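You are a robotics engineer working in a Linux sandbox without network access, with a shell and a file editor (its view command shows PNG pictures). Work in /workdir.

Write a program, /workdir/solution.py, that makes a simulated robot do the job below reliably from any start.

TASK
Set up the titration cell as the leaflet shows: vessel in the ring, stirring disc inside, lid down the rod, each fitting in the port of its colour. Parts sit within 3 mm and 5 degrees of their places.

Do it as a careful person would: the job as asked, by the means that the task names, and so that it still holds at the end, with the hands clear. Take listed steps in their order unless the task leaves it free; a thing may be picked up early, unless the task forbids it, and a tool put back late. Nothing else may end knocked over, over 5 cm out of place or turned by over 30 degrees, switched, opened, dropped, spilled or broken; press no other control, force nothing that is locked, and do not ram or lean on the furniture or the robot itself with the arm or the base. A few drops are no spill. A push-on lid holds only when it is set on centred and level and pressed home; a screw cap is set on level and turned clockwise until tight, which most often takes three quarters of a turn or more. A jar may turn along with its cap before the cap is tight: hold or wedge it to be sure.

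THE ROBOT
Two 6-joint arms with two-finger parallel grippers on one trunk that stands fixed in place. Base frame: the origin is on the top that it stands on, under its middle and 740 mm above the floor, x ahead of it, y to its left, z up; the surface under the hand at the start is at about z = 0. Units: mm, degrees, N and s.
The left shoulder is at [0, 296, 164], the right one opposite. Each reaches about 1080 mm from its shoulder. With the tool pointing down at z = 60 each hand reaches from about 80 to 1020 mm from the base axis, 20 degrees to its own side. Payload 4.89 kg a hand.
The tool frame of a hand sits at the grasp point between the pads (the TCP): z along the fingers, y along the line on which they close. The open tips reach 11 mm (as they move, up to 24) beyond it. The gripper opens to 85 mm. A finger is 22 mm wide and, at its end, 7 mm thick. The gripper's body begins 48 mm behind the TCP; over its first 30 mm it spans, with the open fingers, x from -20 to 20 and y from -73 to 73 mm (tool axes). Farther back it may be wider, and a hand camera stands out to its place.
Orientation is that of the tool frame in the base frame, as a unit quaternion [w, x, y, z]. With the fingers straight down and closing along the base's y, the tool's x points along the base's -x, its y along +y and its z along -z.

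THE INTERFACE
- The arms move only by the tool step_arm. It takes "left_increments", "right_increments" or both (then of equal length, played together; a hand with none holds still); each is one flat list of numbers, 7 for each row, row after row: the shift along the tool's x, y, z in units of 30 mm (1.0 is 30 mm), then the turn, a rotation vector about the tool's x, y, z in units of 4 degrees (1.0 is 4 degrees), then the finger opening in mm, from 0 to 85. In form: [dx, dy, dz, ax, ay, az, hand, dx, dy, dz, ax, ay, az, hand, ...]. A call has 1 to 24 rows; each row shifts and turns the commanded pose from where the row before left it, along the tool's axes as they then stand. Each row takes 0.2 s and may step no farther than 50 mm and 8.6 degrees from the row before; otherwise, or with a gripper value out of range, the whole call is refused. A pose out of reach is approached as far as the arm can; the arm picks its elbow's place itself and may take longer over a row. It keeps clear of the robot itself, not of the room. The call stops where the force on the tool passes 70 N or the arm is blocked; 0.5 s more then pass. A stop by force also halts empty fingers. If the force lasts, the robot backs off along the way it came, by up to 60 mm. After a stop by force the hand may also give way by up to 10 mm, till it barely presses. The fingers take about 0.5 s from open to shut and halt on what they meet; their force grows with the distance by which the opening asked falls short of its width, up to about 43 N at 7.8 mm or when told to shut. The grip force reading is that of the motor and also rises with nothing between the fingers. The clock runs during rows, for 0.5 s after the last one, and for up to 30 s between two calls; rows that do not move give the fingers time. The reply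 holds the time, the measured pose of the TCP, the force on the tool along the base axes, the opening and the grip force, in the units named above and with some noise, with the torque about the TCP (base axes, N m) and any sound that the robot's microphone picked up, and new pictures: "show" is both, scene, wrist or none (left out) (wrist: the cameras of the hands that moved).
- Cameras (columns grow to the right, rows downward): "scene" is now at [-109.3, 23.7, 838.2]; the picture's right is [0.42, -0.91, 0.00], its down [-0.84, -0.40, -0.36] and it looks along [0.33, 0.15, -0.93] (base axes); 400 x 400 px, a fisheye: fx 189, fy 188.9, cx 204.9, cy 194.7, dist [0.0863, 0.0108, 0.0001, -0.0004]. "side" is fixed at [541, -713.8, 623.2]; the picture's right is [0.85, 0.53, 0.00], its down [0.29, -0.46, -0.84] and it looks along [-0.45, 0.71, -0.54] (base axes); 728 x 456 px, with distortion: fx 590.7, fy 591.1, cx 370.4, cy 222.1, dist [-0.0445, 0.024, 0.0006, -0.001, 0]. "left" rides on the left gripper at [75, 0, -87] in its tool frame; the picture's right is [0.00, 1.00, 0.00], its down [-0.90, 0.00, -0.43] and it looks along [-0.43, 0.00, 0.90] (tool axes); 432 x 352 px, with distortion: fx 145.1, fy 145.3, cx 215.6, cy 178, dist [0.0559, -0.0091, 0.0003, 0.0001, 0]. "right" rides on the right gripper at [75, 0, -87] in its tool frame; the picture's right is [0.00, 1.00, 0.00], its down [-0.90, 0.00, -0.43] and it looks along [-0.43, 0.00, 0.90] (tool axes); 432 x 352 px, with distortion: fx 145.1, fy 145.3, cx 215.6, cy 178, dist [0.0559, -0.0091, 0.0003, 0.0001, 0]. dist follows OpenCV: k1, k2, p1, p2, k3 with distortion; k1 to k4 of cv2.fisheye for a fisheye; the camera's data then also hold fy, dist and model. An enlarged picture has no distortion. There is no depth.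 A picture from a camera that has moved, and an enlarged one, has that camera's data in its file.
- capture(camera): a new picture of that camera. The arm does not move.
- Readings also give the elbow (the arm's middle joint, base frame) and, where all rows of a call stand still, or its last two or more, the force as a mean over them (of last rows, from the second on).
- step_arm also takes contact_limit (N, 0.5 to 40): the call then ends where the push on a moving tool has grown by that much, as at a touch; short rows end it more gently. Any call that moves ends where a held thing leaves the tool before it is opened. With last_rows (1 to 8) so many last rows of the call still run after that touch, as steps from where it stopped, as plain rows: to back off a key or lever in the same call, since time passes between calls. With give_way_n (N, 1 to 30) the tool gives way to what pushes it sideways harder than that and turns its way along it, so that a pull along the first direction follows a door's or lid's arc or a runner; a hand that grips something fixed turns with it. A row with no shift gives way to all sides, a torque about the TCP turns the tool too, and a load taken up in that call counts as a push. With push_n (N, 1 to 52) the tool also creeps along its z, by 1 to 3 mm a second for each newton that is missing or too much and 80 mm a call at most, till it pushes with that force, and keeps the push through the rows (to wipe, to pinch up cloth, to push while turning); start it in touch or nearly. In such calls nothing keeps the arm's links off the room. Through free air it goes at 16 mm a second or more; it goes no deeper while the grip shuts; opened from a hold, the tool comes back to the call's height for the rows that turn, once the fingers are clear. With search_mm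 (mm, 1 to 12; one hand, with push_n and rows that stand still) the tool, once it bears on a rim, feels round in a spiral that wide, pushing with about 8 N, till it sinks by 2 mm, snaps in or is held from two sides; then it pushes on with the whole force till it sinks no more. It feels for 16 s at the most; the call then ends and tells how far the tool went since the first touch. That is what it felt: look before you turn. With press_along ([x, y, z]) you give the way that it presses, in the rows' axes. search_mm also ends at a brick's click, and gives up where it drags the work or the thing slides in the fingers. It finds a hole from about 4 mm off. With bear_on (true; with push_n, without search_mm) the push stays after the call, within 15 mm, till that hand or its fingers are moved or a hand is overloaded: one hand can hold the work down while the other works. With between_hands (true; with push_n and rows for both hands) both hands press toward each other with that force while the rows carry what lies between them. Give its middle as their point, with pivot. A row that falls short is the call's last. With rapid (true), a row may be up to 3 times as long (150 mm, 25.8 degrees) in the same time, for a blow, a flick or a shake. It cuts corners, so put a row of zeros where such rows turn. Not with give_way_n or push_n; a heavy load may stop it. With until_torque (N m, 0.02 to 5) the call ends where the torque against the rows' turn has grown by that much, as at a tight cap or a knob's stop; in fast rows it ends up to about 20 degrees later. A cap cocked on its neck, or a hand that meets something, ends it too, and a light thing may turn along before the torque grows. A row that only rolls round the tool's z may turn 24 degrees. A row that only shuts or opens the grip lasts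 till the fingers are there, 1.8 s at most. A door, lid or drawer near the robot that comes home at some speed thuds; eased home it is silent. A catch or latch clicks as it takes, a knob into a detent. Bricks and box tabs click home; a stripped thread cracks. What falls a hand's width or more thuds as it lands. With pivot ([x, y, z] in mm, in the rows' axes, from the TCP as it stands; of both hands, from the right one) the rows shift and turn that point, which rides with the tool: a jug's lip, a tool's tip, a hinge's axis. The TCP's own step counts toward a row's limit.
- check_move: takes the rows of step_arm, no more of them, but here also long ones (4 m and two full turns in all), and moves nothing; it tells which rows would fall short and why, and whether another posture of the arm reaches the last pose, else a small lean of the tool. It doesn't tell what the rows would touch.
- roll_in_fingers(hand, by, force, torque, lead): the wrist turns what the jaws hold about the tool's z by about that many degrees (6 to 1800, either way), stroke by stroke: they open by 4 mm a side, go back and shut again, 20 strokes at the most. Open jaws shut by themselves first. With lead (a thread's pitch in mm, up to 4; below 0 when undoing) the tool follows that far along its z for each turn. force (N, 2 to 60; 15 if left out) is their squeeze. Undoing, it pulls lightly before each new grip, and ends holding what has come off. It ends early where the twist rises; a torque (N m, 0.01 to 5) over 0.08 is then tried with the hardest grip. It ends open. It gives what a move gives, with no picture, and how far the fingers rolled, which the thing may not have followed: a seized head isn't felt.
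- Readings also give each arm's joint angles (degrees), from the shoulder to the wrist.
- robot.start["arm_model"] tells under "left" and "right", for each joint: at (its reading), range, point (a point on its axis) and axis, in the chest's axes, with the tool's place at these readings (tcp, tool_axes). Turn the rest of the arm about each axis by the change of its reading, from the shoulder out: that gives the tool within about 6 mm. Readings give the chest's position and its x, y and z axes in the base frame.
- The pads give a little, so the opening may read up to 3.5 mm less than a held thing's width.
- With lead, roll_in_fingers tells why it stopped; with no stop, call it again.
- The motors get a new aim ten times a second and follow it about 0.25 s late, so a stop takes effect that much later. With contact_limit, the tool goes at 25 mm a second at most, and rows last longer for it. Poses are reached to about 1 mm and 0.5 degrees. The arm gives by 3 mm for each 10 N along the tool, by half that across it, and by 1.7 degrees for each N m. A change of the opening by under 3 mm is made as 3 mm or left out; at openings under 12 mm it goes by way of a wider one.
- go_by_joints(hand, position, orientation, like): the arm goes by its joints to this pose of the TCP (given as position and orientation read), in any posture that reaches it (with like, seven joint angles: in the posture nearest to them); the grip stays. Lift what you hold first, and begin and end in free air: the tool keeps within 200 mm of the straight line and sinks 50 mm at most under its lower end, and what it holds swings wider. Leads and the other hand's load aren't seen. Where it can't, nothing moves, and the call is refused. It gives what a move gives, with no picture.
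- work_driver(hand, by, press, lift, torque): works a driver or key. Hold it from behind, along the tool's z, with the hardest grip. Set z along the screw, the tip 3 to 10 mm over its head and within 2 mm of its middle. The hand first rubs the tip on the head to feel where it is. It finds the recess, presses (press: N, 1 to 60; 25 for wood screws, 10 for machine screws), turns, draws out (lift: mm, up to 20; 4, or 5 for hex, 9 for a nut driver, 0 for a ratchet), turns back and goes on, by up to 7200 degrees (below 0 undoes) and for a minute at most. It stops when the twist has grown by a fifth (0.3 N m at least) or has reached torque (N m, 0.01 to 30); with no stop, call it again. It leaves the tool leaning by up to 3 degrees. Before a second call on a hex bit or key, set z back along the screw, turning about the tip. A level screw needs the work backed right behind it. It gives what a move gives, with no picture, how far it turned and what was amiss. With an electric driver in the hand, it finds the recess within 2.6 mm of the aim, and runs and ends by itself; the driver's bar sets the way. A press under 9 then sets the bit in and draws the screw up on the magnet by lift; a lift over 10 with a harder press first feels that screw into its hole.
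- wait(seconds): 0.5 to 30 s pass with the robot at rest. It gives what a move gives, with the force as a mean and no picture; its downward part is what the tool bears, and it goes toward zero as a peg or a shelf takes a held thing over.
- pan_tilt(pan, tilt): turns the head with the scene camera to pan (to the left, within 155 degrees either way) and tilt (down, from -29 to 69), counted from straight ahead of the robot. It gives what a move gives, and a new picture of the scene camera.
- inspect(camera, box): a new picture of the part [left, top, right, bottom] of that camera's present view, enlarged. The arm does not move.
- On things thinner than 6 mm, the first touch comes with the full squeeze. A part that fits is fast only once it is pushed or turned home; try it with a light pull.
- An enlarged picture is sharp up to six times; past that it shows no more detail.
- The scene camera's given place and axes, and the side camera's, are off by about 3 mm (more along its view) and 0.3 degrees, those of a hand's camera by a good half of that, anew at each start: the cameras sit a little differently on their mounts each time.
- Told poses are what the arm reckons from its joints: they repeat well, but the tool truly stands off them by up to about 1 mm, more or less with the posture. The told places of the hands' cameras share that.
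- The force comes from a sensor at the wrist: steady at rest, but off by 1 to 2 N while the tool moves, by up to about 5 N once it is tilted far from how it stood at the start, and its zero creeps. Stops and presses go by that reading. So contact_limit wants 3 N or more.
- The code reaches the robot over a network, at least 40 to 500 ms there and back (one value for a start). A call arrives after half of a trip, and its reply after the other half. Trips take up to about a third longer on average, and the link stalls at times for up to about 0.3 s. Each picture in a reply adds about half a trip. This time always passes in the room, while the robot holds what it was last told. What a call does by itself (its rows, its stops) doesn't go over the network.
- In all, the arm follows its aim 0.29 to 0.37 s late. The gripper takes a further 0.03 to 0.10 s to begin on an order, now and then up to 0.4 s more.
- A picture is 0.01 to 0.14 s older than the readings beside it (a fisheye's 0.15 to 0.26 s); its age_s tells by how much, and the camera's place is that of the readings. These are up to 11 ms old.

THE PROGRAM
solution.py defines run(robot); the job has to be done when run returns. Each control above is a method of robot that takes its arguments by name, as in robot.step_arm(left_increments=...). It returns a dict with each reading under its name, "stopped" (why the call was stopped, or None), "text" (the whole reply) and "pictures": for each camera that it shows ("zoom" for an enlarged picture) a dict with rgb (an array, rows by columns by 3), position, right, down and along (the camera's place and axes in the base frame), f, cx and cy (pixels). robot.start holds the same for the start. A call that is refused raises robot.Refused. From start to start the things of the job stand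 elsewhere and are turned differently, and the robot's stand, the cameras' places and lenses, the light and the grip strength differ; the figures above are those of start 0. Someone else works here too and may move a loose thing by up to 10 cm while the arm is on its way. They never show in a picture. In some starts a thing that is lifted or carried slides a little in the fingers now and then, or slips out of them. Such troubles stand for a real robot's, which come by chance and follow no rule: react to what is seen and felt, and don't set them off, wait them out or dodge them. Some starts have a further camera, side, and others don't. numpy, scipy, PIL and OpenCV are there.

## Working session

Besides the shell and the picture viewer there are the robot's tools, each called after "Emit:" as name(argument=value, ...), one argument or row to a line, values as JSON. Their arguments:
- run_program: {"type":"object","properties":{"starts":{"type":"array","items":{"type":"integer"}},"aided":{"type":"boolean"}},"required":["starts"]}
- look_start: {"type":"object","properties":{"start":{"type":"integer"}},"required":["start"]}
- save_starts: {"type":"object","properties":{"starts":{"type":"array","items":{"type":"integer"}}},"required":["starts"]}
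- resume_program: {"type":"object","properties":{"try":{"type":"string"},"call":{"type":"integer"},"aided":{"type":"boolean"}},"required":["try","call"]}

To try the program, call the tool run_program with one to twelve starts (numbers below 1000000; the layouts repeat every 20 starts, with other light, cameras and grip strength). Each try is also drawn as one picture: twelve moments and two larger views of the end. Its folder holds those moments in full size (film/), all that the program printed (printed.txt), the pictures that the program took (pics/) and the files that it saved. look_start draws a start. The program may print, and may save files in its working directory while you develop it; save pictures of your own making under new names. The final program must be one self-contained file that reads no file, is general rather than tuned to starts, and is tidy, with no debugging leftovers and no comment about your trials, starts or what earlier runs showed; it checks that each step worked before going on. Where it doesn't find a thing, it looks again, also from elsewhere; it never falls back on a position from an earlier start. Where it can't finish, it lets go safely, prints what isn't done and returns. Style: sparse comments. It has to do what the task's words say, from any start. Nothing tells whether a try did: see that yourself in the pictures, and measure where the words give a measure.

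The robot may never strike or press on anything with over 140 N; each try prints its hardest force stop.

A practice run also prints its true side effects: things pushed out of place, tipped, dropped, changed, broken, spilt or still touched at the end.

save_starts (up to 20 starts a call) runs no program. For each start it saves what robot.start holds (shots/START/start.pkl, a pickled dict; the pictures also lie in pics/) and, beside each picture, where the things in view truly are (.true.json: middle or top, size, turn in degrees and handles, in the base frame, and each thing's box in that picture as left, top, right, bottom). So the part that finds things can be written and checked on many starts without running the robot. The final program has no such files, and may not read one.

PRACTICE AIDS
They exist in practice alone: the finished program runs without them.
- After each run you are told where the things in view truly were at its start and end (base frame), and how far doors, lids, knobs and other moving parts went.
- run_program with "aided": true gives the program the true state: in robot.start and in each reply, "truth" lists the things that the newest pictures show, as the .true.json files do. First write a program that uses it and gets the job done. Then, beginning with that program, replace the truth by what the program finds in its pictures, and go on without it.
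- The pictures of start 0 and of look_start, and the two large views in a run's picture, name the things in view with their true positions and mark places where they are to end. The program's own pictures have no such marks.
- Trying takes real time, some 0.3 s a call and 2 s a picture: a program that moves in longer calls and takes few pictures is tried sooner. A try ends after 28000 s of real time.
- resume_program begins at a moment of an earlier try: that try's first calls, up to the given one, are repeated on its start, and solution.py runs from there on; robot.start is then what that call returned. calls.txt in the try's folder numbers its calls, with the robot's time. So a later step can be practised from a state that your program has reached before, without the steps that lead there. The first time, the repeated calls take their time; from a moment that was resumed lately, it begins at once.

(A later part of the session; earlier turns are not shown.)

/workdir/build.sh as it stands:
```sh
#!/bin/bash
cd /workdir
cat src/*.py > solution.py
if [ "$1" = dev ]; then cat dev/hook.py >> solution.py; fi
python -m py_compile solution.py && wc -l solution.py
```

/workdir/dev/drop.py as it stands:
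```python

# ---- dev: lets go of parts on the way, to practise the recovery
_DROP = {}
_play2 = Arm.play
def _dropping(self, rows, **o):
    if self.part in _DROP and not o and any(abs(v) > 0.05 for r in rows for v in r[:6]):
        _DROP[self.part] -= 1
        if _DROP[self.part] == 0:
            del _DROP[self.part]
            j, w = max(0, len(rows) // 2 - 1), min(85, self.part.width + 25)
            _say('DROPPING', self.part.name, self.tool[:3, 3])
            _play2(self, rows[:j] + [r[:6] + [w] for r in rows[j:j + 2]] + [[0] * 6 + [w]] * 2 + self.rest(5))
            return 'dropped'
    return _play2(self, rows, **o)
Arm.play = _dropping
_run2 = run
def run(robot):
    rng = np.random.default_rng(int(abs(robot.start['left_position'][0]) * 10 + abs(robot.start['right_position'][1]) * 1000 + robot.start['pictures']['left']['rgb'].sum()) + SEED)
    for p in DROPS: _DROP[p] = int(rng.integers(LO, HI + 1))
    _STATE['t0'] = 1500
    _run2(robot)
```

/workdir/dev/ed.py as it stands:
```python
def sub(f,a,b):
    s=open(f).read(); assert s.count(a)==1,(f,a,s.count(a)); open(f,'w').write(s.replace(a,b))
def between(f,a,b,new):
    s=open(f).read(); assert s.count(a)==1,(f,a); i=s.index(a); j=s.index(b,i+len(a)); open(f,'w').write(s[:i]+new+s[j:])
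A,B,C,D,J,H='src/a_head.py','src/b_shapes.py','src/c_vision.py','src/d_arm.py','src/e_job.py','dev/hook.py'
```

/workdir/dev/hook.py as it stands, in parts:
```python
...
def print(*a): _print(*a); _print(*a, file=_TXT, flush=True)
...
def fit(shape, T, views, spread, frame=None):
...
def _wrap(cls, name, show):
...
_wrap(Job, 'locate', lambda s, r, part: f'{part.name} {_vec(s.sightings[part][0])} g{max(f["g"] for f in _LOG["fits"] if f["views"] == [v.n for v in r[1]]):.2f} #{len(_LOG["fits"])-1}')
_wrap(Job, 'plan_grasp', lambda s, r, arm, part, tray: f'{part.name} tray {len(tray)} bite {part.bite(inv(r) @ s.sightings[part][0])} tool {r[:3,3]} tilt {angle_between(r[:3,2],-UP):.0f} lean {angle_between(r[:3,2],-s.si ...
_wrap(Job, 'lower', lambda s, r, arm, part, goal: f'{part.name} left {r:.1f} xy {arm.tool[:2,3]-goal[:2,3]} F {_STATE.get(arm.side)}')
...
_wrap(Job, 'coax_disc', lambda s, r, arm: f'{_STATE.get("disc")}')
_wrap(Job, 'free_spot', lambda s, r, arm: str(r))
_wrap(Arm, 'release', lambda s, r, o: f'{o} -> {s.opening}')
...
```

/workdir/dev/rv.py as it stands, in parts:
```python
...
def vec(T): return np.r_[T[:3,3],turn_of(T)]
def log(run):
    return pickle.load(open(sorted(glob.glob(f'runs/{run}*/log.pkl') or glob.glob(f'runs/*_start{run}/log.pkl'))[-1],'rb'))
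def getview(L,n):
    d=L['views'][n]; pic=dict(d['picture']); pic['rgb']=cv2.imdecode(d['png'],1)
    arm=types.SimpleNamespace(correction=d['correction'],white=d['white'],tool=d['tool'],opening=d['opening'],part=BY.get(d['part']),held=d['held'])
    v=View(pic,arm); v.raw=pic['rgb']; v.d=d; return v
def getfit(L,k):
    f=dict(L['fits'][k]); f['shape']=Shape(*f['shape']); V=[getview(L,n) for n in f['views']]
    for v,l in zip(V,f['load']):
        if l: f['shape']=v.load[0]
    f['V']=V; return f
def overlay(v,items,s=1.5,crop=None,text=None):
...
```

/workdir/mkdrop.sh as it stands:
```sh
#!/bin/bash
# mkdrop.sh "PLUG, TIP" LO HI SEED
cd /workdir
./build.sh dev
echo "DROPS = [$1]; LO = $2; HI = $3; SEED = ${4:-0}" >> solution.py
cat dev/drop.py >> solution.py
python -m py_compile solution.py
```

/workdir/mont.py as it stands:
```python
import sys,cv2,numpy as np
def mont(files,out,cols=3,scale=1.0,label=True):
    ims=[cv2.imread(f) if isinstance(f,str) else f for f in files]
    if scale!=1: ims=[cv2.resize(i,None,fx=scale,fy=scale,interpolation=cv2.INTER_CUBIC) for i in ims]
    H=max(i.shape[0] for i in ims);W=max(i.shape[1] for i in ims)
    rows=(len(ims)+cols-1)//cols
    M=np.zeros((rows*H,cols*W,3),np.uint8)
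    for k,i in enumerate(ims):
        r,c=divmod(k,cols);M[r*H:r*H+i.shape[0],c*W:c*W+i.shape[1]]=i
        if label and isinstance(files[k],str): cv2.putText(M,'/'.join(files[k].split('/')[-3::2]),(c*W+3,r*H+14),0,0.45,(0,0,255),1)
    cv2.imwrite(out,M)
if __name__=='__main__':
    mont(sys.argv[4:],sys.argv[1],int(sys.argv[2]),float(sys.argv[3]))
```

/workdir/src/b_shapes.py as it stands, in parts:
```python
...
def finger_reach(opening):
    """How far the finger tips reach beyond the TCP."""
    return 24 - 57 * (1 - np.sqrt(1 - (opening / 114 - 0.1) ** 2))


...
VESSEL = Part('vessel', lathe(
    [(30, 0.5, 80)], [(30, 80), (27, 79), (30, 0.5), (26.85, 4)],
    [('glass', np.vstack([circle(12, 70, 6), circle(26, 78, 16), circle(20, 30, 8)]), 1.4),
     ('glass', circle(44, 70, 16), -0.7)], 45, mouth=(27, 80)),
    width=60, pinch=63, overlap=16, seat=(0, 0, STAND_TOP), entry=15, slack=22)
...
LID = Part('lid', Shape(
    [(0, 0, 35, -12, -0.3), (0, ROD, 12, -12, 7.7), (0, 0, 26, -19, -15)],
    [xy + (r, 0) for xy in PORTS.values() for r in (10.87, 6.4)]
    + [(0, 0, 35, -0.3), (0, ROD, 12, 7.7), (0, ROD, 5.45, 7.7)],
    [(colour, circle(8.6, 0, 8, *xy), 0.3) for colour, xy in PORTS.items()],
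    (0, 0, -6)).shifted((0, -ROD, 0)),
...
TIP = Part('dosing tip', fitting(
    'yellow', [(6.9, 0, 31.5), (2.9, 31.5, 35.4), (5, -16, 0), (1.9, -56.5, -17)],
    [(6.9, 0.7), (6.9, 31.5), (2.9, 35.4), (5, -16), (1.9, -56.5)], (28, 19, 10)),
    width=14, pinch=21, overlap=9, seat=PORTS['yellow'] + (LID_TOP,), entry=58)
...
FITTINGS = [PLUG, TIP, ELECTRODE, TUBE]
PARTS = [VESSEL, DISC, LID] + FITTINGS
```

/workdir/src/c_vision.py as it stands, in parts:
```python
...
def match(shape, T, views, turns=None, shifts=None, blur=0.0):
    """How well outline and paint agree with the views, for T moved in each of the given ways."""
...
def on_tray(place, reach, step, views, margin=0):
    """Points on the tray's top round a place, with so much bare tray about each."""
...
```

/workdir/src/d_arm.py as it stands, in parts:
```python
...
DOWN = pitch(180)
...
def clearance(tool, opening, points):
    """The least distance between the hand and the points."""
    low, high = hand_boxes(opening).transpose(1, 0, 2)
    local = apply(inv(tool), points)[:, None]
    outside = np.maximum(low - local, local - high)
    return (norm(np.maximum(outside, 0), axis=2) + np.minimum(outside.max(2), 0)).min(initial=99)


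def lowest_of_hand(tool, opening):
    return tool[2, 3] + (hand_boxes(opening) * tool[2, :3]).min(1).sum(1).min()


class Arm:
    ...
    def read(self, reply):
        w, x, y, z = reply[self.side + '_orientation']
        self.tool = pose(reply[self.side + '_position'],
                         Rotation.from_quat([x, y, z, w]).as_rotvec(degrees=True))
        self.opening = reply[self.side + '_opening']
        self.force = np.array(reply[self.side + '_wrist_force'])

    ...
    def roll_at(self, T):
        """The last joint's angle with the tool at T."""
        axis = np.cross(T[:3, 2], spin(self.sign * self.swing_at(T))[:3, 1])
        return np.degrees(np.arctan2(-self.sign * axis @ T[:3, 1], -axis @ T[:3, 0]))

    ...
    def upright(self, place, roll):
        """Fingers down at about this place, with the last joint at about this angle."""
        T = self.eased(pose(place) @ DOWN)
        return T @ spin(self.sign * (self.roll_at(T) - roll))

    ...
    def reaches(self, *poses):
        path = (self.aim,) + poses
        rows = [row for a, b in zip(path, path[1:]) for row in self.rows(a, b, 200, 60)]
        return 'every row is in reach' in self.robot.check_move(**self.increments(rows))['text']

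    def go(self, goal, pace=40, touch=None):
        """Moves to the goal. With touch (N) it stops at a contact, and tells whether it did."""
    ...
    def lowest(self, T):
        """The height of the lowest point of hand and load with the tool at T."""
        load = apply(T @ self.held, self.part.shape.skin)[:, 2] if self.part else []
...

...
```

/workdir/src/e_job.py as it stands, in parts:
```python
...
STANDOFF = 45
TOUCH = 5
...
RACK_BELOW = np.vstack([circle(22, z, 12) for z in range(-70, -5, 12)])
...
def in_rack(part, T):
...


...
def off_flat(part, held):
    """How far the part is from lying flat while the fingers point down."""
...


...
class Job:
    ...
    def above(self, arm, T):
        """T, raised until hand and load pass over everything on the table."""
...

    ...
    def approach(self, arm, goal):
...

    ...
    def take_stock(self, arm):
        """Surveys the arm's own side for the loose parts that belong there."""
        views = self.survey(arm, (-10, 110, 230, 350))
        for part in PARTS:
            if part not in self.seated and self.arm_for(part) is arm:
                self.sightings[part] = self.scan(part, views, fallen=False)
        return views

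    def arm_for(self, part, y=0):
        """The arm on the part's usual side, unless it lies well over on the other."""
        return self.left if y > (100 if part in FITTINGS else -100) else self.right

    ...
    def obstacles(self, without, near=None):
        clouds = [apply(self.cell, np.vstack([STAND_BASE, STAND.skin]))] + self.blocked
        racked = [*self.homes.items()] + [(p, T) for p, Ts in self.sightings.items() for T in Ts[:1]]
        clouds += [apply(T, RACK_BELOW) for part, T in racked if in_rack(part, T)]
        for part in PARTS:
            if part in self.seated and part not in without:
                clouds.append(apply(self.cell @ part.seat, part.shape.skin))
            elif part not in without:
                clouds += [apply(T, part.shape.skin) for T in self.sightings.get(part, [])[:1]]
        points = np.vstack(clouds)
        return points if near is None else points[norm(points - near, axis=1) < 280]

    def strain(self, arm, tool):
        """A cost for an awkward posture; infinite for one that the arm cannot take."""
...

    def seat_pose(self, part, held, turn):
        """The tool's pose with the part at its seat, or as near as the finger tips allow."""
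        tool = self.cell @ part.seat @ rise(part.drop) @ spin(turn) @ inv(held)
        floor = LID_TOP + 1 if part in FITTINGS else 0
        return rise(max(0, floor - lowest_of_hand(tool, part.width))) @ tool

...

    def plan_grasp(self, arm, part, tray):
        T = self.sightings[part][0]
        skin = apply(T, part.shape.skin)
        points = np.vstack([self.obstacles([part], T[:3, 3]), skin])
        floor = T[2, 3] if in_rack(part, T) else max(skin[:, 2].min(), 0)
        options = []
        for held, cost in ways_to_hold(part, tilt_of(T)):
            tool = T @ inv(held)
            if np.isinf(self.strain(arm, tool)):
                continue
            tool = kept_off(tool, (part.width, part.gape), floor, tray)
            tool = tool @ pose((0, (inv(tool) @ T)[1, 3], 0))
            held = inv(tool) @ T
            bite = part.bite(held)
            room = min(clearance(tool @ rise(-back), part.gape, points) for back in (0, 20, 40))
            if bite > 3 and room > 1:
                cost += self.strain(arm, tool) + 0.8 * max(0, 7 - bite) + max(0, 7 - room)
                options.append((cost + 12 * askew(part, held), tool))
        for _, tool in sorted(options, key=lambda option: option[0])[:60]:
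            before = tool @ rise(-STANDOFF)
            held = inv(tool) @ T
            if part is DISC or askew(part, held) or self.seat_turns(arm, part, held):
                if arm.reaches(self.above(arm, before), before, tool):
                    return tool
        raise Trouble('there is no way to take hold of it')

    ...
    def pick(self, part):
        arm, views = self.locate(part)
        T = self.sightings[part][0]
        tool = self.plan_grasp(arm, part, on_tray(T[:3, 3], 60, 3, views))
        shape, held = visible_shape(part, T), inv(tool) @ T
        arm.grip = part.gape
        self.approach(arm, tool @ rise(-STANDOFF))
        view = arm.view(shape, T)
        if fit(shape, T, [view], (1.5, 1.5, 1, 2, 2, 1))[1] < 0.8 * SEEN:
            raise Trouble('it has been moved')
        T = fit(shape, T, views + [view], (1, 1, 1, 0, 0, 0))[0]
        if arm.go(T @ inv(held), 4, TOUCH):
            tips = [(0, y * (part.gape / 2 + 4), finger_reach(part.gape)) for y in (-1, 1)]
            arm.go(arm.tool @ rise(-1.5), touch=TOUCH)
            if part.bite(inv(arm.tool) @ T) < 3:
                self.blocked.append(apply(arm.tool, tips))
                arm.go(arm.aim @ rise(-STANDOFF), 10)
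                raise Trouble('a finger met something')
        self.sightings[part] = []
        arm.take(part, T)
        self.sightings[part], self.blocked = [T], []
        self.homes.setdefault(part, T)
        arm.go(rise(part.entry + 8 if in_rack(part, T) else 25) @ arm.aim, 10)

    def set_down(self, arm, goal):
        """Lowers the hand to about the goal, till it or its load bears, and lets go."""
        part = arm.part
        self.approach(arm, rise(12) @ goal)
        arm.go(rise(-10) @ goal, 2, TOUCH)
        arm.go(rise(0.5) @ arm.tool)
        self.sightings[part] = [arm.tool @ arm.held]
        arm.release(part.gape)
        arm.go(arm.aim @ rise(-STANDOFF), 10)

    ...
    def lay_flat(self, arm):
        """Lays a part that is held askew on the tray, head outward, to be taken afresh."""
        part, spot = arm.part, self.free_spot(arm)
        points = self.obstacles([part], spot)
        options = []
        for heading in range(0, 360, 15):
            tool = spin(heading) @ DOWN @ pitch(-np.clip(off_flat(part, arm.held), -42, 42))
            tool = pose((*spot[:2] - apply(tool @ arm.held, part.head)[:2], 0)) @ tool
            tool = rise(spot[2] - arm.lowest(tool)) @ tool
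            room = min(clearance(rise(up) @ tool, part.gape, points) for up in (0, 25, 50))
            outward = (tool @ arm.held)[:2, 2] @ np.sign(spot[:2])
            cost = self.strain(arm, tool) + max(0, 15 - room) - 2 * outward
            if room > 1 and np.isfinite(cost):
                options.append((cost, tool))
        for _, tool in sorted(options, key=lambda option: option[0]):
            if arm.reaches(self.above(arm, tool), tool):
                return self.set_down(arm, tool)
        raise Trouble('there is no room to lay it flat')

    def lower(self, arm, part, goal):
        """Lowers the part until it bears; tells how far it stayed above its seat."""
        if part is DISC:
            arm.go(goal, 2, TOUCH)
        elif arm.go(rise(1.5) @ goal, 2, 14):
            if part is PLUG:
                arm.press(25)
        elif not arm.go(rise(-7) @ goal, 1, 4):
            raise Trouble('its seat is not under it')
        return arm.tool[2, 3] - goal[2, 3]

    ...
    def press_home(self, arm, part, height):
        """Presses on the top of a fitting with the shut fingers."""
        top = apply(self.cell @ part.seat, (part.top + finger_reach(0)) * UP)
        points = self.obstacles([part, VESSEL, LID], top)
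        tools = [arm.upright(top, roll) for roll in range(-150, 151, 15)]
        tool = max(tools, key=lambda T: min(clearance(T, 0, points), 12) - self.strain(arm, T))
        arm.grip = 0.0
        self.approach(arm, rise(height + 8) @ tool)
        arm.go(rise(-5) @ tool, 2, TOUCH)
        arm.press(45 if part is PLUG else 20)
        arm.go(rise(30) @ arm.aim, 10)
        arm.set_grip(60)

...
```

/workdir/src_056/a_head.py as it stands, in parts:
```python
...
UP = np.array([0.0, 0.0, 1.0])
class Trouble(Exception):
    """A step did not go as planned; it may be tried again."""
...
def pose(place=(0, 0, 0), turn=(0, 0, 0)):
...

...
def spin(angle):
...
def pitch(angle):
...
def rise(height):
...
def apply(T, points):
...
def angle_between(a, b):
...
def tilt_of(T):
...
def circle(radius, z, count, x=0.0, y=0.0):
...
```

```bash
cd /workdir && python - <<'EOF'
exec(open('dev/ed.py').read())
sub(J,'''        racked = [*self.homes.items()] + [(p, T) for p, Ts in self.sightings.items() for T in Ts[:1]]
        clouds += [apply(T, RACK_BELOW) for part, T in racked if in_rack(part, T)]
        for part in PARTS:
            if part in self.seated and part not in without:
                clouds.append(apply(self.cell @ part.seat, part.shape.skin))
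            elif part not in without:
                clouds += [apply(T, part.shape.skin) for T in self.sightings.get(part, [])[:1]]
''','''        for part in PARTS:
            seen = self.sightings.get(part, [])[:1]
            homes = [self.homes[part]] if part in self.homes else seen
            clouds += [apply(T, RACK_BELOW) for T in homes if in_rack(part, T)]
            if part not in without:
                places = [self.cell @ part.seat] if part in self.seated else seen
                clouds += [apply(T, part.shape.skin) for T in places]
''')
sub(J,'''    def seat_pose(''','''    def easiest(self, arm, options, opening, points):
        """Of the options (a cost and a list of poses), the poses that suit the hand best."""
        ranked = []
        for cost, tools in options:
            room = min(clearance(T, opening, points) for T in tools)
            cost += max(self.strain(arm, T) for T in tools) + max(0, 12 - room)
            if room > 1 and np.isfinite(cost):
                ranked.append((cost, tools))
        for _, tools in sorted(ranked, key=lambda option: option[0]):
            if arm.reaches(self.above(arm, tools[0]), *tools):
                return tools
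        raise Trouble('there is no room for the hand')

    def seat_pose(''')
sub(J,'''    def plan_grasp(self, arm, part, tray):
        T = self.sightings[part][0]
''','''    def plan_grasp(self, arm, part, views):
        """The tool's pose for taking the part, or None if there is no room."""
        T = self.sightings[part][0]
        # The electrode's blue would pass for the tray's.
        tray = np.zeros((0, 3)) if part in FITTINGS else on_tray(T[:3, 3], 60, 3, views)
''')
sub(J,'''                    return tool
        raise Trouble('there is no way to take hold of it')
''','''                    return tool
''')
sub(J,'''        tool = self.plan_grasp(arm, part, on_tray(T[:3, 3], 60, 3, views))
''','''        tool = self.plan_grasp(arm, part, views)
        if tool is None:
            return self.draw_out(arm, part, T)
''')
sub(J,'''    def set_down(''','''    def draw_out(self, arm, part, T):
        """Drags a small part that leaves the fingers no room into the open, under their tips."""
        if part in (VESSEL, LID) or in_rack(part, T):
            raise Trouble('there is no way to take hold of it')
        head = apply(T, part.head)
        points = self.obstacles([part], head)
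        way = max(circle(45, 0, 24), key=lambda to: norm((points - head - to)[:, :2], axis=1).min())
        tools = [pose(head) @ spin(turn) @ pitch(180 + lean) @ rise(-finger_reach(0))
                 for turn in range(0, 360, 15) for lean in (0, 15, -15, 30, -30)]
        options = [(0, [rise(STANDOFF) @ tool, tool, pose(way) @ tool]) for tool in tools]
        over, tool, _ = self.easiest(arm, options, 0, points)
        arm.grip = 0.0
        self.approach(arm, over)
        arm.go(tool, 3, TOUCH)
        arm.go(pose(way - UP) @ arm.tool, 4, 15)
        self.sightings[part] = [pose(way / 2) @ T]

    def set_down(''')
between(J,'''        points = self.obstacles([part], spot)
        options = []''','    def lower(','''        options = []
        for heading in range(0, 360, 15):
            tool = spin(heading) @ DOWN @ pitch(-np.clip(off_flat(part, arm.held), -42, 42))
            tool = pose((*spot[:2] - apply(tool @ arm.held, part.head)[:2], 0)) @ tool
            tool = rise(spot[2] - arm.lowest(tool)) @ tool
            outward = (tool @ arm.held)[:2, 2] @ np.sign(spot[:2])
            options.append((-2 * outward, [rise(up) @ tool for up in (50, 25, 0)]))
        self.set_down(arm, self.easiest(arm, options, part.gape, self.obstacles([part], spot))[-1])

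''')
sub(J,'''        points = self.obstacles([part, VESSEL, LID], top)
        tools = [arm.upright(top, roll) for roll in range(-150, 151, 15)]
        tool = max(tools, key=lambda T: min(clearance(T, 0, points), 12) - self.strain(arm, T))
''','''        options = [(0, [arm.upright(top, roll)]) for roll in range(-150, 151, 15)]
        tool = self.easiest(arm, options, 0, self.obstacles([part, VESSEL, LID], top))[0]
''')
sub(H,"_wrap(Job, 'plan_grasp', lambda s, r, arm, part, tray: f'{part.name} tray {len(tray)} bite","_wrap(Job, 'plan_grasp', lambda s, r, arm, part, tray: 'NONE' if r is None else f'{part.name} bite")
sub(H,"_wrap(Job, 'free_spot'","_wrap(Job, 'easiest', lambda s, r, arm, *a: f'{r[-1][:3,3]} tilt {angle_between(r[-1][:3,2],-UP):.0f} roll {arm.roll_at(r[-1]):.0f}')\n_wrap(Job, 'free_spot'")
EOF
./mkdrop.sh "PLUG, TIP, ELECTRODE, TUBE" 3 6; awk 'length>100{print FILENAME": "FNR}' src/*.py
```

```text
1561 solution.py
```

Emit:
run_program(
  starts=[64,65],
  aided=true,
)

```text
start 64: the program ran to its end; ended at 1207 s after 749 calls; force stops 1, the hardest at 70 N; side effects: none; picture: runs/059_start64/film.png
truly, at the start (base frame, mm): titration stand middle [293.0, -14.0, 80.0], turned 111.0 degrees; titration vessel middle [372.0, 364.0, 48.0], turned 126.0 degrees; stirring disc middle [299.0, 312.0, 13.0], turned -75.0 degrees; cell lid middle [342.0, 246.0, 22.0], turned -57.0 degrees; septum plug middle [334.0, -266.0, 76.0], turned -113.0 degrees; dosing tip middle [367.0, -189.0, 61.0], turned -113.0 degrees; platinum electrode middle [317.0, -304.0, 69.0], turned -113.0 degrees; drying tube middle [351.0, -227.0, 102.0], turned -113.0 degrees; titration cell leaflet middle [592.0, -44.0, 133.0], turned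 -85.0 degrees; lens wipe box middle [640.0, -460.0, 35.0], turned -97.0 degrees; cell parts holder middle [351.0, 264.0, 4.0], turned -75.0 degrees; fitting holder middle [339.0, -245.0, 37.0], turned -113.0 degrees
truly, at the end (base frame, mm): titration stand middle [226.0, -49.0, 80.0], turned 112.0 degrees; titration vessel middle [239.0, -44.0, 86.0], turned 68.0 degrees; stirring disc middle [240.0, -44.0, 55.0], turned -99.0 degrees; cell lid middle [220.0, -52.0, 133.0], turned 111.0 degrees; septum plug middle [256.0, -51.0, 140.0], turned -158.0 degrees; dosing tip middle [247.0, -28.0, 125.0], turned -66.0 degrees; platinum electrode middle [462.0, -117.0, 7.0], turned -8.0 degrees; drying tube middle [350.0, -227.0, 102.0], turned -113.0 degrees; lens wipe box middle [640.0, -460.0, 35.0], turned -97.0 degrees
septum plug: it slipped out of the fingers
dosing tip: it slipped out of the fingers
dosing tip: a finger met something
dosing tip: the fingers did not close on it
dosing tip: it has been moved
dosing tip: the fingers did not close on it
dosing tip: the fingers did not close on it
dosing tip: the fingers did not close on it
dosing tip: the fingers did not close on it
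dosing tip: it has been moved
dosing tip: it slipped out of the fingers
platinum electrode: it slipped out of the fingers
platinum electrode: a finger met something
platinum electrode: the right arm did not get where it was going
platinum electrode: the right arm did not get where it was going
platinum electrode: the right arm did not get where it was going
platinum electrode: the right arm did not get where it was going
platinum electrode: the right arm did not get where it was going
platinum electrode: the right arm did not get where it was going
platinum electrode: the right arm did not get where it was going
platinum electrode: the right arm did not get where it was going
platinum electrode: the right arm did not get where it was going
platinum electrode: the right arm did not get where it was going
platinum electrode: the right arm did not get where it was going
platinum electrode: the right arm did not get where it was going
platinum electrode: the right arm did not get where it was going
platinum electrode: the right arm did not get where it was going
platinum electrode: the right arm did not get where it was going
Not done: platinum electrode, drying tube
views 237 cpu 190

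start 65: the program ran to its end; ended at 998 s after 546 calls; force stops 0; side effects: none; picture: runs/059_start65/film.png
truly, at the start (base frame, mm): titration stand middle [346.0, 31.0, 80.0], turned 68.0 degrees; titration vessel middle [367.0, 351.0, 48.0], turned 57.0 degrees; stirring disc middle [274.0, 314.0, 13.0], turned -87.0 degrees; cell lid middle [279.0, 185.0, 22.0], turned -29.0 degrees; septum plug middle [297.0, -268.0, 76.0], turned -82.0 degrees; dosing tip middle [285.0, -185.0, 61.0], turned -82.0 degrees; platinum electrode middle [303.0, -310.0, 69.0], turned -82.0 degrees; drying tube middle [291.0, -227.0, 102.0], turned -82.0 degrees; titration cell leaflet middle [619.0, 14.0, 133.0], turned -91.0 degrees; fitting holder middle [290.0, -248.0, 37.0], turned -82.0 degrees; lens wipe box middle [640.0, -460.0, 35.0], turned -97.0 degrees; cell parts holder middle [315.0, 256.0, 4.0], turned -87.0 degrees
truly, at the end (base frame, mm): titration stand middle [346.0, 31.0, 80.0], turned 68.0 degrees; titration vessel middle [359.0, 25.0, 86.0], turned 5.0 degrees; stirring disc middle [359.0, 25.0, 55.0], turned -118.0 degrees; cell lid middle [339.0, 33.0, 133.0], turned 67.0 degrees; septum plug middle [366.0, 9.0, 140.0], turned 3.0 degrees; dosing tip middle [312.0, -6.0, 53.0], turned -175.0 degrees; platinum electrode middle [304.0, -310.0, 69.0], turned -82.0 degrees; drying tube middle [292.0, -227.0, 102.0], turned -82.0 degrees; lens wipe box middle [640.0, -460.0, 35.0], turned -97.0 degrees
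stirring disc: it has been moved
septum plug: it slipped out of the fingers
dosing tip: it slipped out of the fingers
Not done: dosing tip, platinum electrode, drying tube
views 170 cpu 213
```

```bash
cd /workdir; cat > dev/dl.sh <<'EOF'
#!/bin/bash
# dl.sh RUN FROM TO: condensed log between call numbers
awk -v a=$2 -v b=$3 '{ if (substr($0,1,1)=="[") n=substr($0,2,4)+0; if (n>=a && n<=b) print }' /workdir/runs/$1/log.txt | grep -v "sight_load\|find_cell\|release\|SOUND\|offset_from_seat .* None\| insert v\|scan [a-z ]* False" | sed -E 's/ \([0-9.]+s\)$//; s/the force on the tool changed by as m[a-z]*/TOUCH/; s/ +/ /g; s/stopped in row [0-9]+ \((right|left) hand\)://' | cut -c1-150
EOF
chmod +x dev/dl.sh; grep -n DROPPING runs/059_start6[45]/log.txt; dev/dl.sh 059_start64 165 400
```

```text
runs/059_start64/log.txt:86:[182   280] DROPPING septum plug [243.1  36.3 214.1]
runs/059_start64/log.txt:144:[268   389] DROPPING dosing tip [163.5 -15.1 266.9]
runs/059_start64/log.txt:306:[614  1005] DROPPING platinum electrode [ 316.2 -303.9  294.6]
runs/059_start65/log.txt:91:[186   284] DROPPING septum plug [ 297.8 -269.4  215.6]
runs/059_start65/log.txt:142:[270   402] DROPPING dosing tip [ 285.2 -186.4  267.3]
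[169 260] fit#175 locate v[57, 58] g0.94 at [ 332.7 -266.1 74.2] tilt 0.7 hd -0.0 moved [ 0.4 0.2 -0.2]
[169 260] locate septum plug [ 332.8 -266.1 74.2 0. 0. 0. ] g0.94 #175
[170 260] plan_grasp septum plug bite 13.0 tool [ 332.8 -266.1 101.2] tilt 0 lean 0 roll -41 swing -4/60
[173 268] fit#176 pick v[59] g0.96 at [ 333.4 -265.9 74.5] tilt 0.5 hd -0.0 moved [0.6 0.3 0.2]
[173 268] fit#177 pick v[57, 58, 59] g0.92 at [ 333. -266. 75.2] tilt 0.0 hd 0.0 moved [0.2 0.1 0.9]
[176 274] take septum plug opening 15.6 held [ -0.2 0. 26.5 68.7 -166.2 0.7]
[177 275] truth septum plug HAND [-1. -0.8 24.9] -114.0 0
[181 280] truth septum plug HAND [-1.7 0.7 26.1] -119.0 0
[182 280] DROPPING septum plug [243.1 36.3 214.1]
[183 283] truth septum plug HAND [ -1.2 74.1 152.7] -147.0 0
[184 285] truth septum plug base [274. 2. 62.] -147.0 0
septum plug: it slipped out of the fingers
[192 292] fit#184 locate v[64, 65] g0.00 at [ 329.9 -264.6 74.8] tilt 0.8 hd -0.0 moved [-3.1 1.5 -0.4]
[204 307] fit#201 locate v[70, 71] g0.47 at [273.5 -2.9 72.2] tilt 0.4 hd 0.0 moved [ 1.8 0.3 -1.2]
[204 307] locate septum plug [273.5 -2.9 72.2 0. 0. 0. ] g0.47 #201
[205 307] plan_grasp septum plug bite 12.5 tool [275.5 -0.9 99.7] tilt 10 lean 10 roll 1 swing -46/60
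[208 314] fit#202 pick v[72] g0.56 at [271.6 -1.6 71. ] tilt 1.7 hd 0.0 moved [-2. 1.5 -1.1]
[208 314] fit#203 pick v[70, 71, 72] g0.76 at [273.2 0.7 63.5] tilt 0.0 hd 0.0 moved [-0.3 3.6 -8.6]
[211 320] take septum plug opening 15.6 held [ -1.6 0. 27.2 -65.5 157.8 -6. ]
[212 322] truth septum plug HAND [-3.9 -0.1 28.5] -148.0 0
[214 325] truth septum plug HAND [-3. -0.5 28.8] -148.0 10
[221 330] truth septum plug HAND [-3. -0.1 29.1] -157.0 0
[226 335] play  TOUCH {'contact_limit': 14} at [257.8 -49.3 181.6] F [-0.6, -0.6, 0.5]
[227 337] truth septum plug HAND [-3.3 0. 27.8] -157.0 2
[228 338] truth cell lid base [219. -53. 135.] 112.0 0
[228 338] lower septum plug left 14.0 xy [-0.6 -0.2] F [0.6, -0.2, -1.0]
[229 340] truth cell lid base [219. -53. 133.] 112.0 0
[231 342] play  TOUCH {'contact_limit': 14} at [258.3 -49.4 176.1] F [0.7, -1.0, 0.7]
[232 344] truth cell lid base [220. -52. 132.] 112.0 0
[233 345] lower septum plug left 8.6 xy [ 0.3 -0.1] F [0.9, 1.1, 3.7]
[234 346] truth septum plug base [256. -51. 145.] -158.0 2
[239 351] offset_from_seat septum plug [ 0.6 -0.5 5.2 2.1 0.5 -0.1] g0.86 #215
[240 351] easiest [255.4 -51.8 179.8] tilt 0 roll -0
[243 356] play  TOUCH {'contact_limit': 5} at [255.9 -51.7 185.1] F [0.7, -0.1, 1.0]
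[244 358] truth septum plug base [256. -51. 140.] -157.0 1
[251 365] offset_from_seat septum plug [ 0.2 -0.3 0.2 0. 0.3 -0. ] g0.86 #218
[255 369] fit#219 locate v[82, 83] g0.89 at [ 366.3 -188.9 74.3] tilt 0.4 hd -0.0 moved [0.6 0.3 0.1]
[255 369] locate dosing tip [ 366.4 -188.9 74.3 0. 0. 0. ] g0.89 #219
[256 369] plan_grasp dosing tip bite 18.0 tool [ 366.4 -188.9 110.3] tilt 0 lean 0 roll -28 swing -17/60
[259 376] fit#220 pick v[84] g0.89 at [ 366.5 -188.9 74.6] tilt 0.4 hd 0.0 moved [ 0.1 -0. 0.3]
[259 376] fit#221 pick v[82, 83, 84] g0.89 at [ 366.6 -188.9 74.5] tilt 0.0 hd 0.0 moved [ 0.1 -0. 0.2]
[262 382] take dosing tip opening 13.6 held [ 0.2 0. 35.9 -69.1 166. 0.2]
[263 384] truth dosing tip HAND [-0.4 -1.1 49.6] -113.0 0
[268 389] DROPPING dosing tip [163.5 -15.1 266.9]
[269 393] truth dosing tip HAND [-194.9 -67.1 261.2] 29.0 90
[270 394] truth dosing tip base [268. 235. 7.] 29.0 90
dosing tip: it slipped out of the fingers
[278 403] fit#228 locate v[89, 90] g0.03 at [ 367.1 -188.7 74.8] tilt 0.5 hd -0.0 moved [0.5 0.3 0.3]
[290 416] fit#245 locate v[95, 96] g0.23 at [ 348.8 -227.4 72. ] tilt 0.7 hd -0.0 moved [ 0.3 -0.3 -1.1]
[290 416] scan dosing tip True [267.2 199. 8. ] g0.00 [483.2 49. 15. ] g0.00 [159.2 -68. 43. ] g0.00
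[295 423] locate dosing tip [274.5 223.3 5.2 43. 73. -50. ] g0.47 #365
[296 423] plan_grasp dosing tip bite 12.0 tool [290.2 194.9 25.6] tilt 51 lean 30 roll -17 swing -35/60
[300 440] fit#366 pick v[99] g0.60 at [274.4 222.9 7.5] tilt 84.5 hd -61.1 moved [-0. -0.6 1.4]
[300 440] fit#367 pick v[97, 98, 99] g0.51 at [274.3 223.4 6.1] tilt 81.3 hd -61.0 moved [-0.2 0.1 0.8]
[301 443] truth cell parts holder base [350. 266. 4.] -75.0 0
[301 443] play  TOUCH {'contact_limit': 5} at [293.2 189.7 31.4] F [-0.3, 0.7, 2.0]
dosing tip: a finger met something
[312 457] locate dosing tip [280.3 209.6 31.3 74. 133.7 -19.6] g0.48 #490
[313 457] plan_grasp dosing tip bite 20.0 tool [288.4 212.8 33.2] tilt 35 lean 150 roll -7 swing 11/60
[317 474] fit#491 pick v[104] g0.42 at [281.8 211. 31.8] tilt 155.0 hd -73.1 moved [ 0.1 2. -0.1]
[317 474] fit#492 pick v[102, 103, 104] g0.38 at [280.4 209.6 32.1] tilt 150.3 hd -57.9 moved [ 0.1 -0. 0.9]
[318 477] play  TOUCH {'contact_limit': 5} at [291.5 217.2 41.2] F [-0.1, 0.7, 0.7]
dosing tip: the fingers did not close on it
[340 507] fit#511 locate v[111, 112] g0.23 at [ 348.5 -227.6 72.3] tilt 1.4 hd 0.0 moved [ 0.2 -0.5 -0.7]
[340 507] scan dosing tip True [267.2 199. 8. ] g0.00 [483.2 49. 15. ] g0.00 [159.2 -68. 43. ] g0.00
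[345 514] locate dosing tip [281.4 208.7 28. 73.2 134.4 -19.2] g0.47 #631
[346 514] plan_grasp dosing tip bite 17.0 tool [289. 213.3 32.5] tilt 35 lean 150 roll -6 swing 11/60
[350 530] fit#632 pick v[115] g0.30 at [283.6 208.7 28.6] tilt 154.3 hd -68.8 moved [1.2 0.4 0.1]
dosing tip: it has been moved
[359 542] locate dosing tip [281.3 209.1 31.1 73.5 134.4 -19.2] g0.48 #755
[360 542] plan_grasp dosing tip bite 20.0 tool [289.2 212.4 33.1] tilt 35 lean 150 roll -6 swing 11/60
[364 558] fit#756 pick v[120] g0.35 at [283.5 209.9 31.4] tilt 154.2 hd -67.9 moved [ 1.2 1.2 -0.1]
[364 558] fit#757 pick v[118, 119, 120] g0.37 at [281.3 209. 32.4] tilt 150.7 hd -57.4 moved [-0. -0.1 1.3]
[365 561] play  TOUCH {'contact_limit': 5} at [291.4 216. 41.4] F [0.7, 0.5, 1.0]
dosing tip: the fingers did not close on it
[387 591] fit#776 locate v[127, 128] g0.20 at [ 348.6 -227.5 71.7] tilt 0.7 hd 0.0 moved [-0.1 -0.6 -1.6]
[387 591] scan dosing tip True [267.2 199. 8. ] g0.00 [159.2 -68. 43. ] g0.00 [483.2 49. 15. ] g0.00
[392 598] locate dosing tip [281.4 208.6 30.8 72.9 134.2 -19.3] g0.48 #896
[393 598] plan_grasp dosing tip bite 20.0 tool [289.3 212.1 33.1] tilt 35 lean 150 roll -6 swing 11/60
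[397 614] fit#897 pick v[131] g0.38 at [282.7 208.8 31.1] tilt 154.5 hd -74.2 moved [-0.1 0.6 -0.3]
[397 614] fit#898 pick v[129, 130, 131] g0.38 at [281.5 208.4 31.6] tilt 150.3 hd -57.0 moved [ 0.1 -0.2 0.8]
[398 617] truth dosing tip base [268. 232. 7.] 29.0 90
[398 617] play  TOUCH {'contact_limit': 5} at [291.9 216.3 41.1] F [0.0, 0.1, 0.6]
dosing tip: the fingers did not close on it
```

```bash
cd /workdir && dev/dl.sh 059_start64 520 700 | grep -v "pick v\|locate v" | head -70; echo =======; dev/dl.sh 059_start65 186 360 | grep -v "pick v\|locate v" | head -64; python dev/rv.py 059_start64:v97,v98,v102,v103
```

```text
[520 829] locate dosing tip [270.3 234.4 28.1 80.5 131.2 -20.8] g0.47 #1566
[521 829] plan_grasp dosing tip bite 28.0 tool [275.1 225.1 26.2] tilt 1 lean 150 roll -47 swing -16/60
[526 849] play  TOUCH {'contact_limit': 5} at [276.1 225. 32. ] F [-0.3, 0.2, 0.4]
[529 852] truth dosing tip base [233. 256. 7.] -158.0 90
[529 852] truth cell parts holder base [352. 265. 4.] -75.0 0
[529 852] play  the force on the tool passed its limit a {} at [276.3 224.9 32.4] F [-0.3, -0.2, 0.1]
[529 852] take dosing tip opening 12.0 held [ 10.9 0. 2.6 0. -29.9 0.1]
[530 854] truth dosing tip HAND [ 47.6 -37.7 51.4] -158.0 90
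[531 855] truth dosing tip base [221. 251. 7.] -158.0 90
dosing tip: it slipped out of the fingers
[553 890] scan dosing tip True [483.2 49. 15. ] g0.00 [159.2 -68. 43. ] g0.00 [213.2 223. 8. ] g0.00
[566 922] locate dosing tip [226.4 238.5 6.9 52.4 77.5 -53.3] g0.49 #2068
[567 922] plan_grasp dosing tip bite 7.5 tool [238.4 208.5 26.2] tilt 49 lean 40 roll -19 swing -40/60
[574 945] take dosing tip opening 13.6 held [ 6.5 0. 37.5 0.3 -140.2 -0.2]
[575 947] truth dosing tip HAND [15.1 -0.3 48.2] -158.0 90
[577 951] truth dosing tip HAND [14.6 -0.1 48.2] -52.0 41
[584 958] truth dosing tip HAND [14.7 0.2 48.6] -66.0 1
[591 971] play  TOUCH {'contact_limit': 4} at [235.1 -12.4 171.8] F [-0.3, -0.3, -0.4]
[591 971] lower dosing tip left 0.9 xy [-0. 1.1] F [-0.3, -0.3, -0.4]
[592 972] truth dosing tip base [247. -28. 125.] -66.0 1
[598 979] offset_from_seat dosing tip [-0.3 0.1 -0.3 -0.2 0.6 -0. ] g0.69 #2082
[603 988] locate platinum electrode [ 316.1 -304.1 74.3 0. 0. 0. ] g0.91 #2083
[604 988] plan_grasp platinum electrode bite 18.5 tool [ 316.1 -304.1 122.3] tilt 0 lean 0 roll -4 swing 4/60
[610 1000] take platinum electrode opening 14.7 held [ -0.1 0. 48.7 0.4 -179.9 -0.2]
[611 1002] truth platinum electrode HAND [-1.1 -0.6 54.2] -113.0 0
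[614 1005] DROPPING platinum electrode [ 316.2 -303.9 294.6]
[615 1009] truth platinum electrode HAND [-177.5 -88.9 285.5] -7.0 90
[616 1010] truth platinum electrode base [467. -82. 8.] -7.0 90
platinum electrode: it slipped out of the fingers
[633 1026] scan platinum electrode True [438. -59. 22.] g0.00 [414. -77. 64.] g0.00 [ 321. -158. 8.] g0.00
[637 1032] locate platinum electrode [466.2 -77.8 9.2 -65. 74. 63. ] g0.63 #2222
[638 1032] plan_grasp platinum electrode bite 20.5 tool [470.7 -43.7 26.8] tilt 2 lean 90 roll -53 swing -29/60
[643 1053] play  TOUCH {'contact_limit': 5} at [471.4 -41.9 29.7] F [-0.6, -1.2, -0.5]
platinum electrode: a finger met something
[654 1067] locate platinum electrode [466.3 -77.8 8.9 -65.6 75. 62.3] g0.65 #2347
[654 1067] plan_grasp NONE
[655 1067] easiest [ 463.4 -100.6 31.5] tilt 0 roll -7
[659 1088] play  TOUCH {'contact_limit': 5} at [468.6 -55.9 38.4] F [-0.8, -1.2, 0.8]
[660 1092] truth platinum electrode base [ 463. -116. 7.] -7.0 90
[669 1102] locate platinum electrode [ 461.9 -111.5 8.5 -65.4 74.6 62.6] g0.67 #2470
[670 1102] plan_grasp platinum electrode bite 20.5 tool [466.4 -77.2 26.4] tilt 2 lean 90 roll -56 swing -27/60
[677 1126] take platinum electrode opening 14.5 held [ 34. 0. 19. -0. -90.1 -0. ]
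[678 1127] truth platinum electrode HAND [37.8 -0.7 20.6] -7.0 90
[680 1130] truth platinum electrode HAND [38.8 -0.4 19.6] -6.0 87
[682 1134] SHORT right hand out of reach, approached as far as the arm can: row 12 (row 12: joint 3 at its end (1 is at the shoulder); short by 12.0 m
[683 1135] SHORT right hand out of reach, approached as far as the arm can: row 1 (row 1: joint 3 at its end (1 is at the shoulder); short by 31.0 mm 
platinum electrode: the right arm did not get where it was going
[686 1137] SHORT right hand out of reach, approached as far as the arm can: row 1 (row 1: joint 3 at its end (1 is at the shoulder); short by 33.0 mm 
[687 1138] SHORT right hand out of reach, approached as far as the arm can: row 1 (row 1: joint 3 at its end (1 is at the shoulder); short by 31.0 mm 
platinum electrode: the right arm did not get where it was going
[690 1140] SHORT right hand out of reach, approached as far as the arm can: row 1 (row 1: joint 3 at its end (1 is at the shoulder); short by 33.0 mm 
[691 1141] SHORT right hand out of reach, approached as far as the arm can: row 1 (row 1: joint 3 at its end (1 is at the shoulder); short by 31.0 mm 
platinum electrode: the right arm did not get where it was going
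[694 1144] SHORT right hand out of reach, approached as far as the arm can: row 1 (row 1: joint 3 at its end (1 is at the shoulder); short by 33.0 mm 
[695 1145] SHORT right hand out of reach, approached as far as the arm can: row 1 (row 1: joint 3 at its end (1 is at the shoulder); short by 30.0 mm 
platinum electrode: the right arm did not get where it was going
[698 1148] SHORT right hand out of reach, approached as far as the arm can: row 1 (row 1: joint 3 at its end (1 is at the shoulder); short by 33.0 mm 
[699 1148] SHORT right hand out of reach, approached as far as the arm can: row 1 (row 1: joint 3 at its end (1 is at the shoulder); short by 30.0 mm 
platinum electrode: the right arm did not get where it was going
=======
[186 284] DROPPING septum plug [ 297.8 -269.4 215.6]
[187 288] truth septum plug HAND [ 9.2 -49.2 199.2] -4.0 0
[188 290] truth septum plug base [ 326. -101. 16.] -4.0 0
septum plug: it slipped out of the fingers
[209 313] scan septum plug True [ 316.1 -104. 15. ] g0.00 [ 304.1 -134. 85. ] g0.00 [526.1 -80. 22. ] g0.00
[213 317] locate septum plug [ 327. -102.4 13.5 0. 0. 0. ] g0.86 #446
[214 317] plan_grasp septum plug bite 13.5 tool [ 327. -102.4 40.5] tilt 0 lean 0 roll 1 swing -31/60
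[220 338] take septum plug opening 16.1 held [ 0.1 0. 26.9 46.8 -173.8 0.2]
[221 340] truth septum plug HAND [-0. 0.5 25.5] -4.0 0
[235 355] play  TOUCH {'contact_limit': 14} at [365.9 8. 173.3] F [0.5, 0.3, 2.1]
[237 358] lower septum plug left 6.0 xy [0.8 0.7] F [0.1, 0.0, 7.4]
[238 360] truth septum plug base [366. 8. 145.] 2.0 0
[243 365] offset_from_seat septum plug [ 0.4 -0.1 5.7 -0.2 -0.1 -0. ] g0.86 #460
[244 365] easiest [365.9 7.5 179.8] tilt 0 roll -0
[247 370] play  TOUCH {'contact_limit': 5} at [365.6 7.8 185.4] F [0.5, 0.6, 2.5]
[248 371] truth septum plug base [366. 9. 140.] 3.0 0
[255 379] offset_from_seat septum plug [ 0.4 -0.2 0.3 -0. -0.2 -0. ] g0.87 #463
[259 383] locate dosing tip [ 285.6 -186.3 74.8 0. 0. 0. ] g0.72 #464
[260 383] plan_grasp dosing tip bite 18.0 tool [ 285.6 -186.3 110.8] tilt 0 lean 0 roll -53 swing -22/60
[266 396] take dosing tip opening 13.9 held [ 0.3 0. 36. 109.5 -142.6 -0.4]
[267 399] truth dosing tip HAND [-1.2 0.6 49.8] -82.0 1
[270 402] DROPPING dosing tip [ 285.2 -186.4 267.3]
[271 406] truth dosing tip HAND [ 2.3 5.2 214.3] 171.0 90
[272 407] truth dosing tip base [305. -9. 53.] 171.0 90
dosing tip: it slipped out of the fingers
[296 432] scan dosing tip True [294.2 16. 57. ] g0.00 [303.2 46. 8. ] g0.00 [513.2 -98. 29. ] g0.00
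[300 436] locate dosing tip [307.2 0.9 54.7 -61.7 72.5 63. ] g0.47 #602
[300 436] plan_grasp NONE
[301 436] easiest [286.6 -35.4 75.5] tilt 30 roll -22
[304 455] play  TOUCH {'contact_limit': 5} at [304. 6. 85.6] F [3.2, 0.7, 0.8]
[314 468] locate dosing tip [307.5 1.8 53.7 -61.7 72.7 62.7] g0.47 #725
[314 468] plan_grasp NONE
[315 468] easiest [282.6 -30.1 74.5] tilt 30 roll 16
[318 485] play  TOUCH {'contact_limit': 5} at [300.1 11.2 84.2] F [2.1, 0.9, 0.0]
[328 498] locate dosing tip [307.9 2.1 53.2 -65.4 71.1 65.9] g0.49 #848
[328 498] plan_grasp NONE
[329 498] easiest [286.1 -34. 73.9] tilt 30 roll -22
[332 516] play  TOUCH {'contact_limit': 5} at [303.6 7.9 85.8] F [2.8, 0.3, 0.8]
[342 529] locate dosing tip [307.7 2.4 54.7 -65.5 71.3 65.9] g0.51 #971
[342 529] plan_grasp NONE
[343 529] easiest [281.5 -29.5 75.3] tilt 30 roll 16
[346 548] play  TOUCH {'contact_limit': 5} at [298.3 11.4 83.5] F [2.3, 2.0, 0.2]
[347 551] truth dosing tip base [307. -9. 53.] 179.0 90
[356 561] locate dosing tip [308.4 2.4 53.9 -68.3 69.4 68.8] g0.47 #1094
[356 561] plan_grasp NONE
[357 561] easiest [281.2 -29.3 74.6] tilt 30 roll 16
[360 578] play  TOUCH {'contact_limit': 5} at [298.8 12.2 83.5] F [2.0, 1.0, -0.5]
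```

View /workdir/v/a.png

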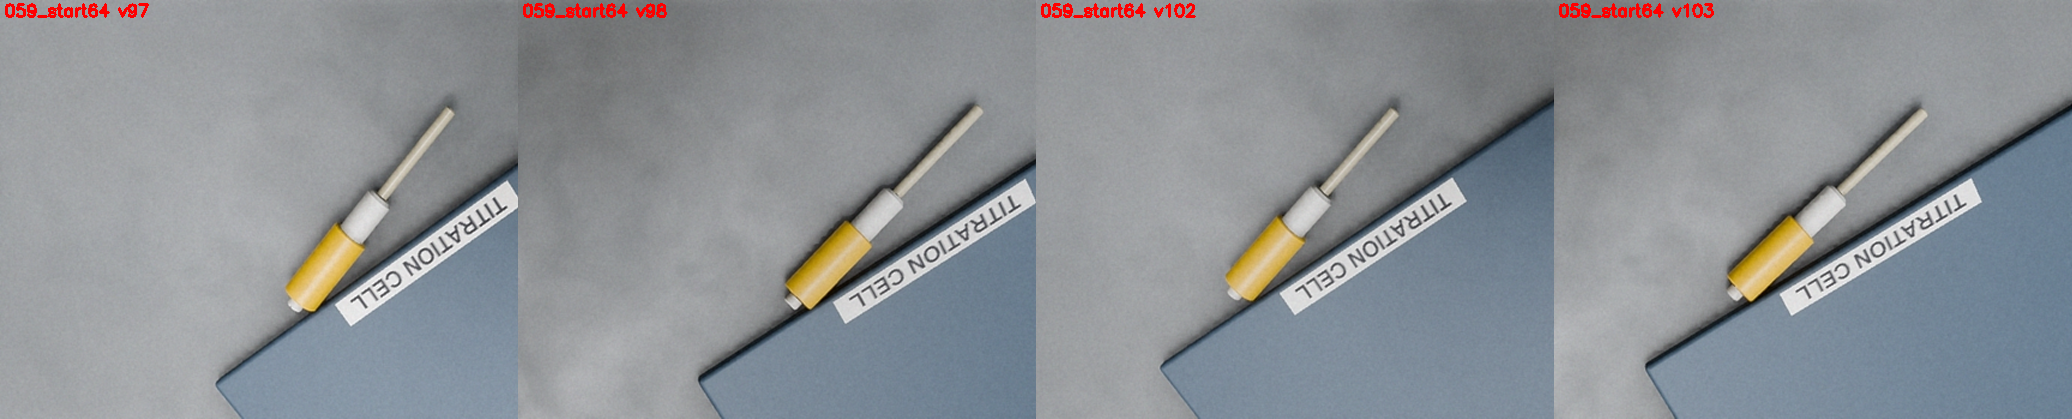

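```bash
cd /workdir && cat > dev/t32.py <<'EOF'
exec(open('dev/fake.py').read())
L=log('059_start64'); V=[getview(L,n) for n in (102,103)]
ims=[]
T0=pose((268,235,7))@spin(119)@pitch(90)@rise(10.5)
for T in (T0, L['fits'][490]['T']):
  for k in range(1):
    F,g=fit(TIP.shape,T,V,(2,2,1,2,2,4)); print(vec(F),tilt_of(F),g,match(TIP.shape,F,V))
    ims+=[overlay(v,[(TIP.shape,F)],2.0,crop=450) for v in V]
F=[f for f in L['fits'] if f['views']==[102,103]]
for f in sorted(F,key=lambda f:-f['g'])[:12]: print(round(f['g'],2),round(tilt_of(f['T'])),apply(f['T'],TIP.head))
L=log('059_start65'); f=getfit(L,602); ims+=[overlay(v,[(TIP.shape,f['T'])],1.2) for v in f['V']]
mont(ims,'v/a.png',3)
EOF
python dev/t32.py
```

```text
[265.54 245.8    7.84 -91.52  53.16  89.65] 91.13388874272968 0.07032731152252376 (array([0.18]), array([0.28]))
[276.3  219.64  25.6   -1.16 170.99 -23.59] 162.6494094212649 0.3696720039563142 (array([0.37]), array([1.17]))
0.48 150 [284.49 202.99  17.58]
0.48 80 [281.65 208.88   7.41]
0.47 90 [281.31 209.46   6.93]
0.47 89 [281.36 209.36   7.02]
0.47 89 [281.32 209.42   7.05]
0.46 90 [281.27 209.59   6.87]
0.45 89 [281.32 209.43   7.09]
0.45 80 [281.65 208.93   7.63]
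0.45 89 [281.36 209.3    7.3 ]
0.45 90 [281.19 209.74   6.88]
0.45 89 [281.31 209.43   7.17]
0.44 89 [281.27 209.58   7.07]
```

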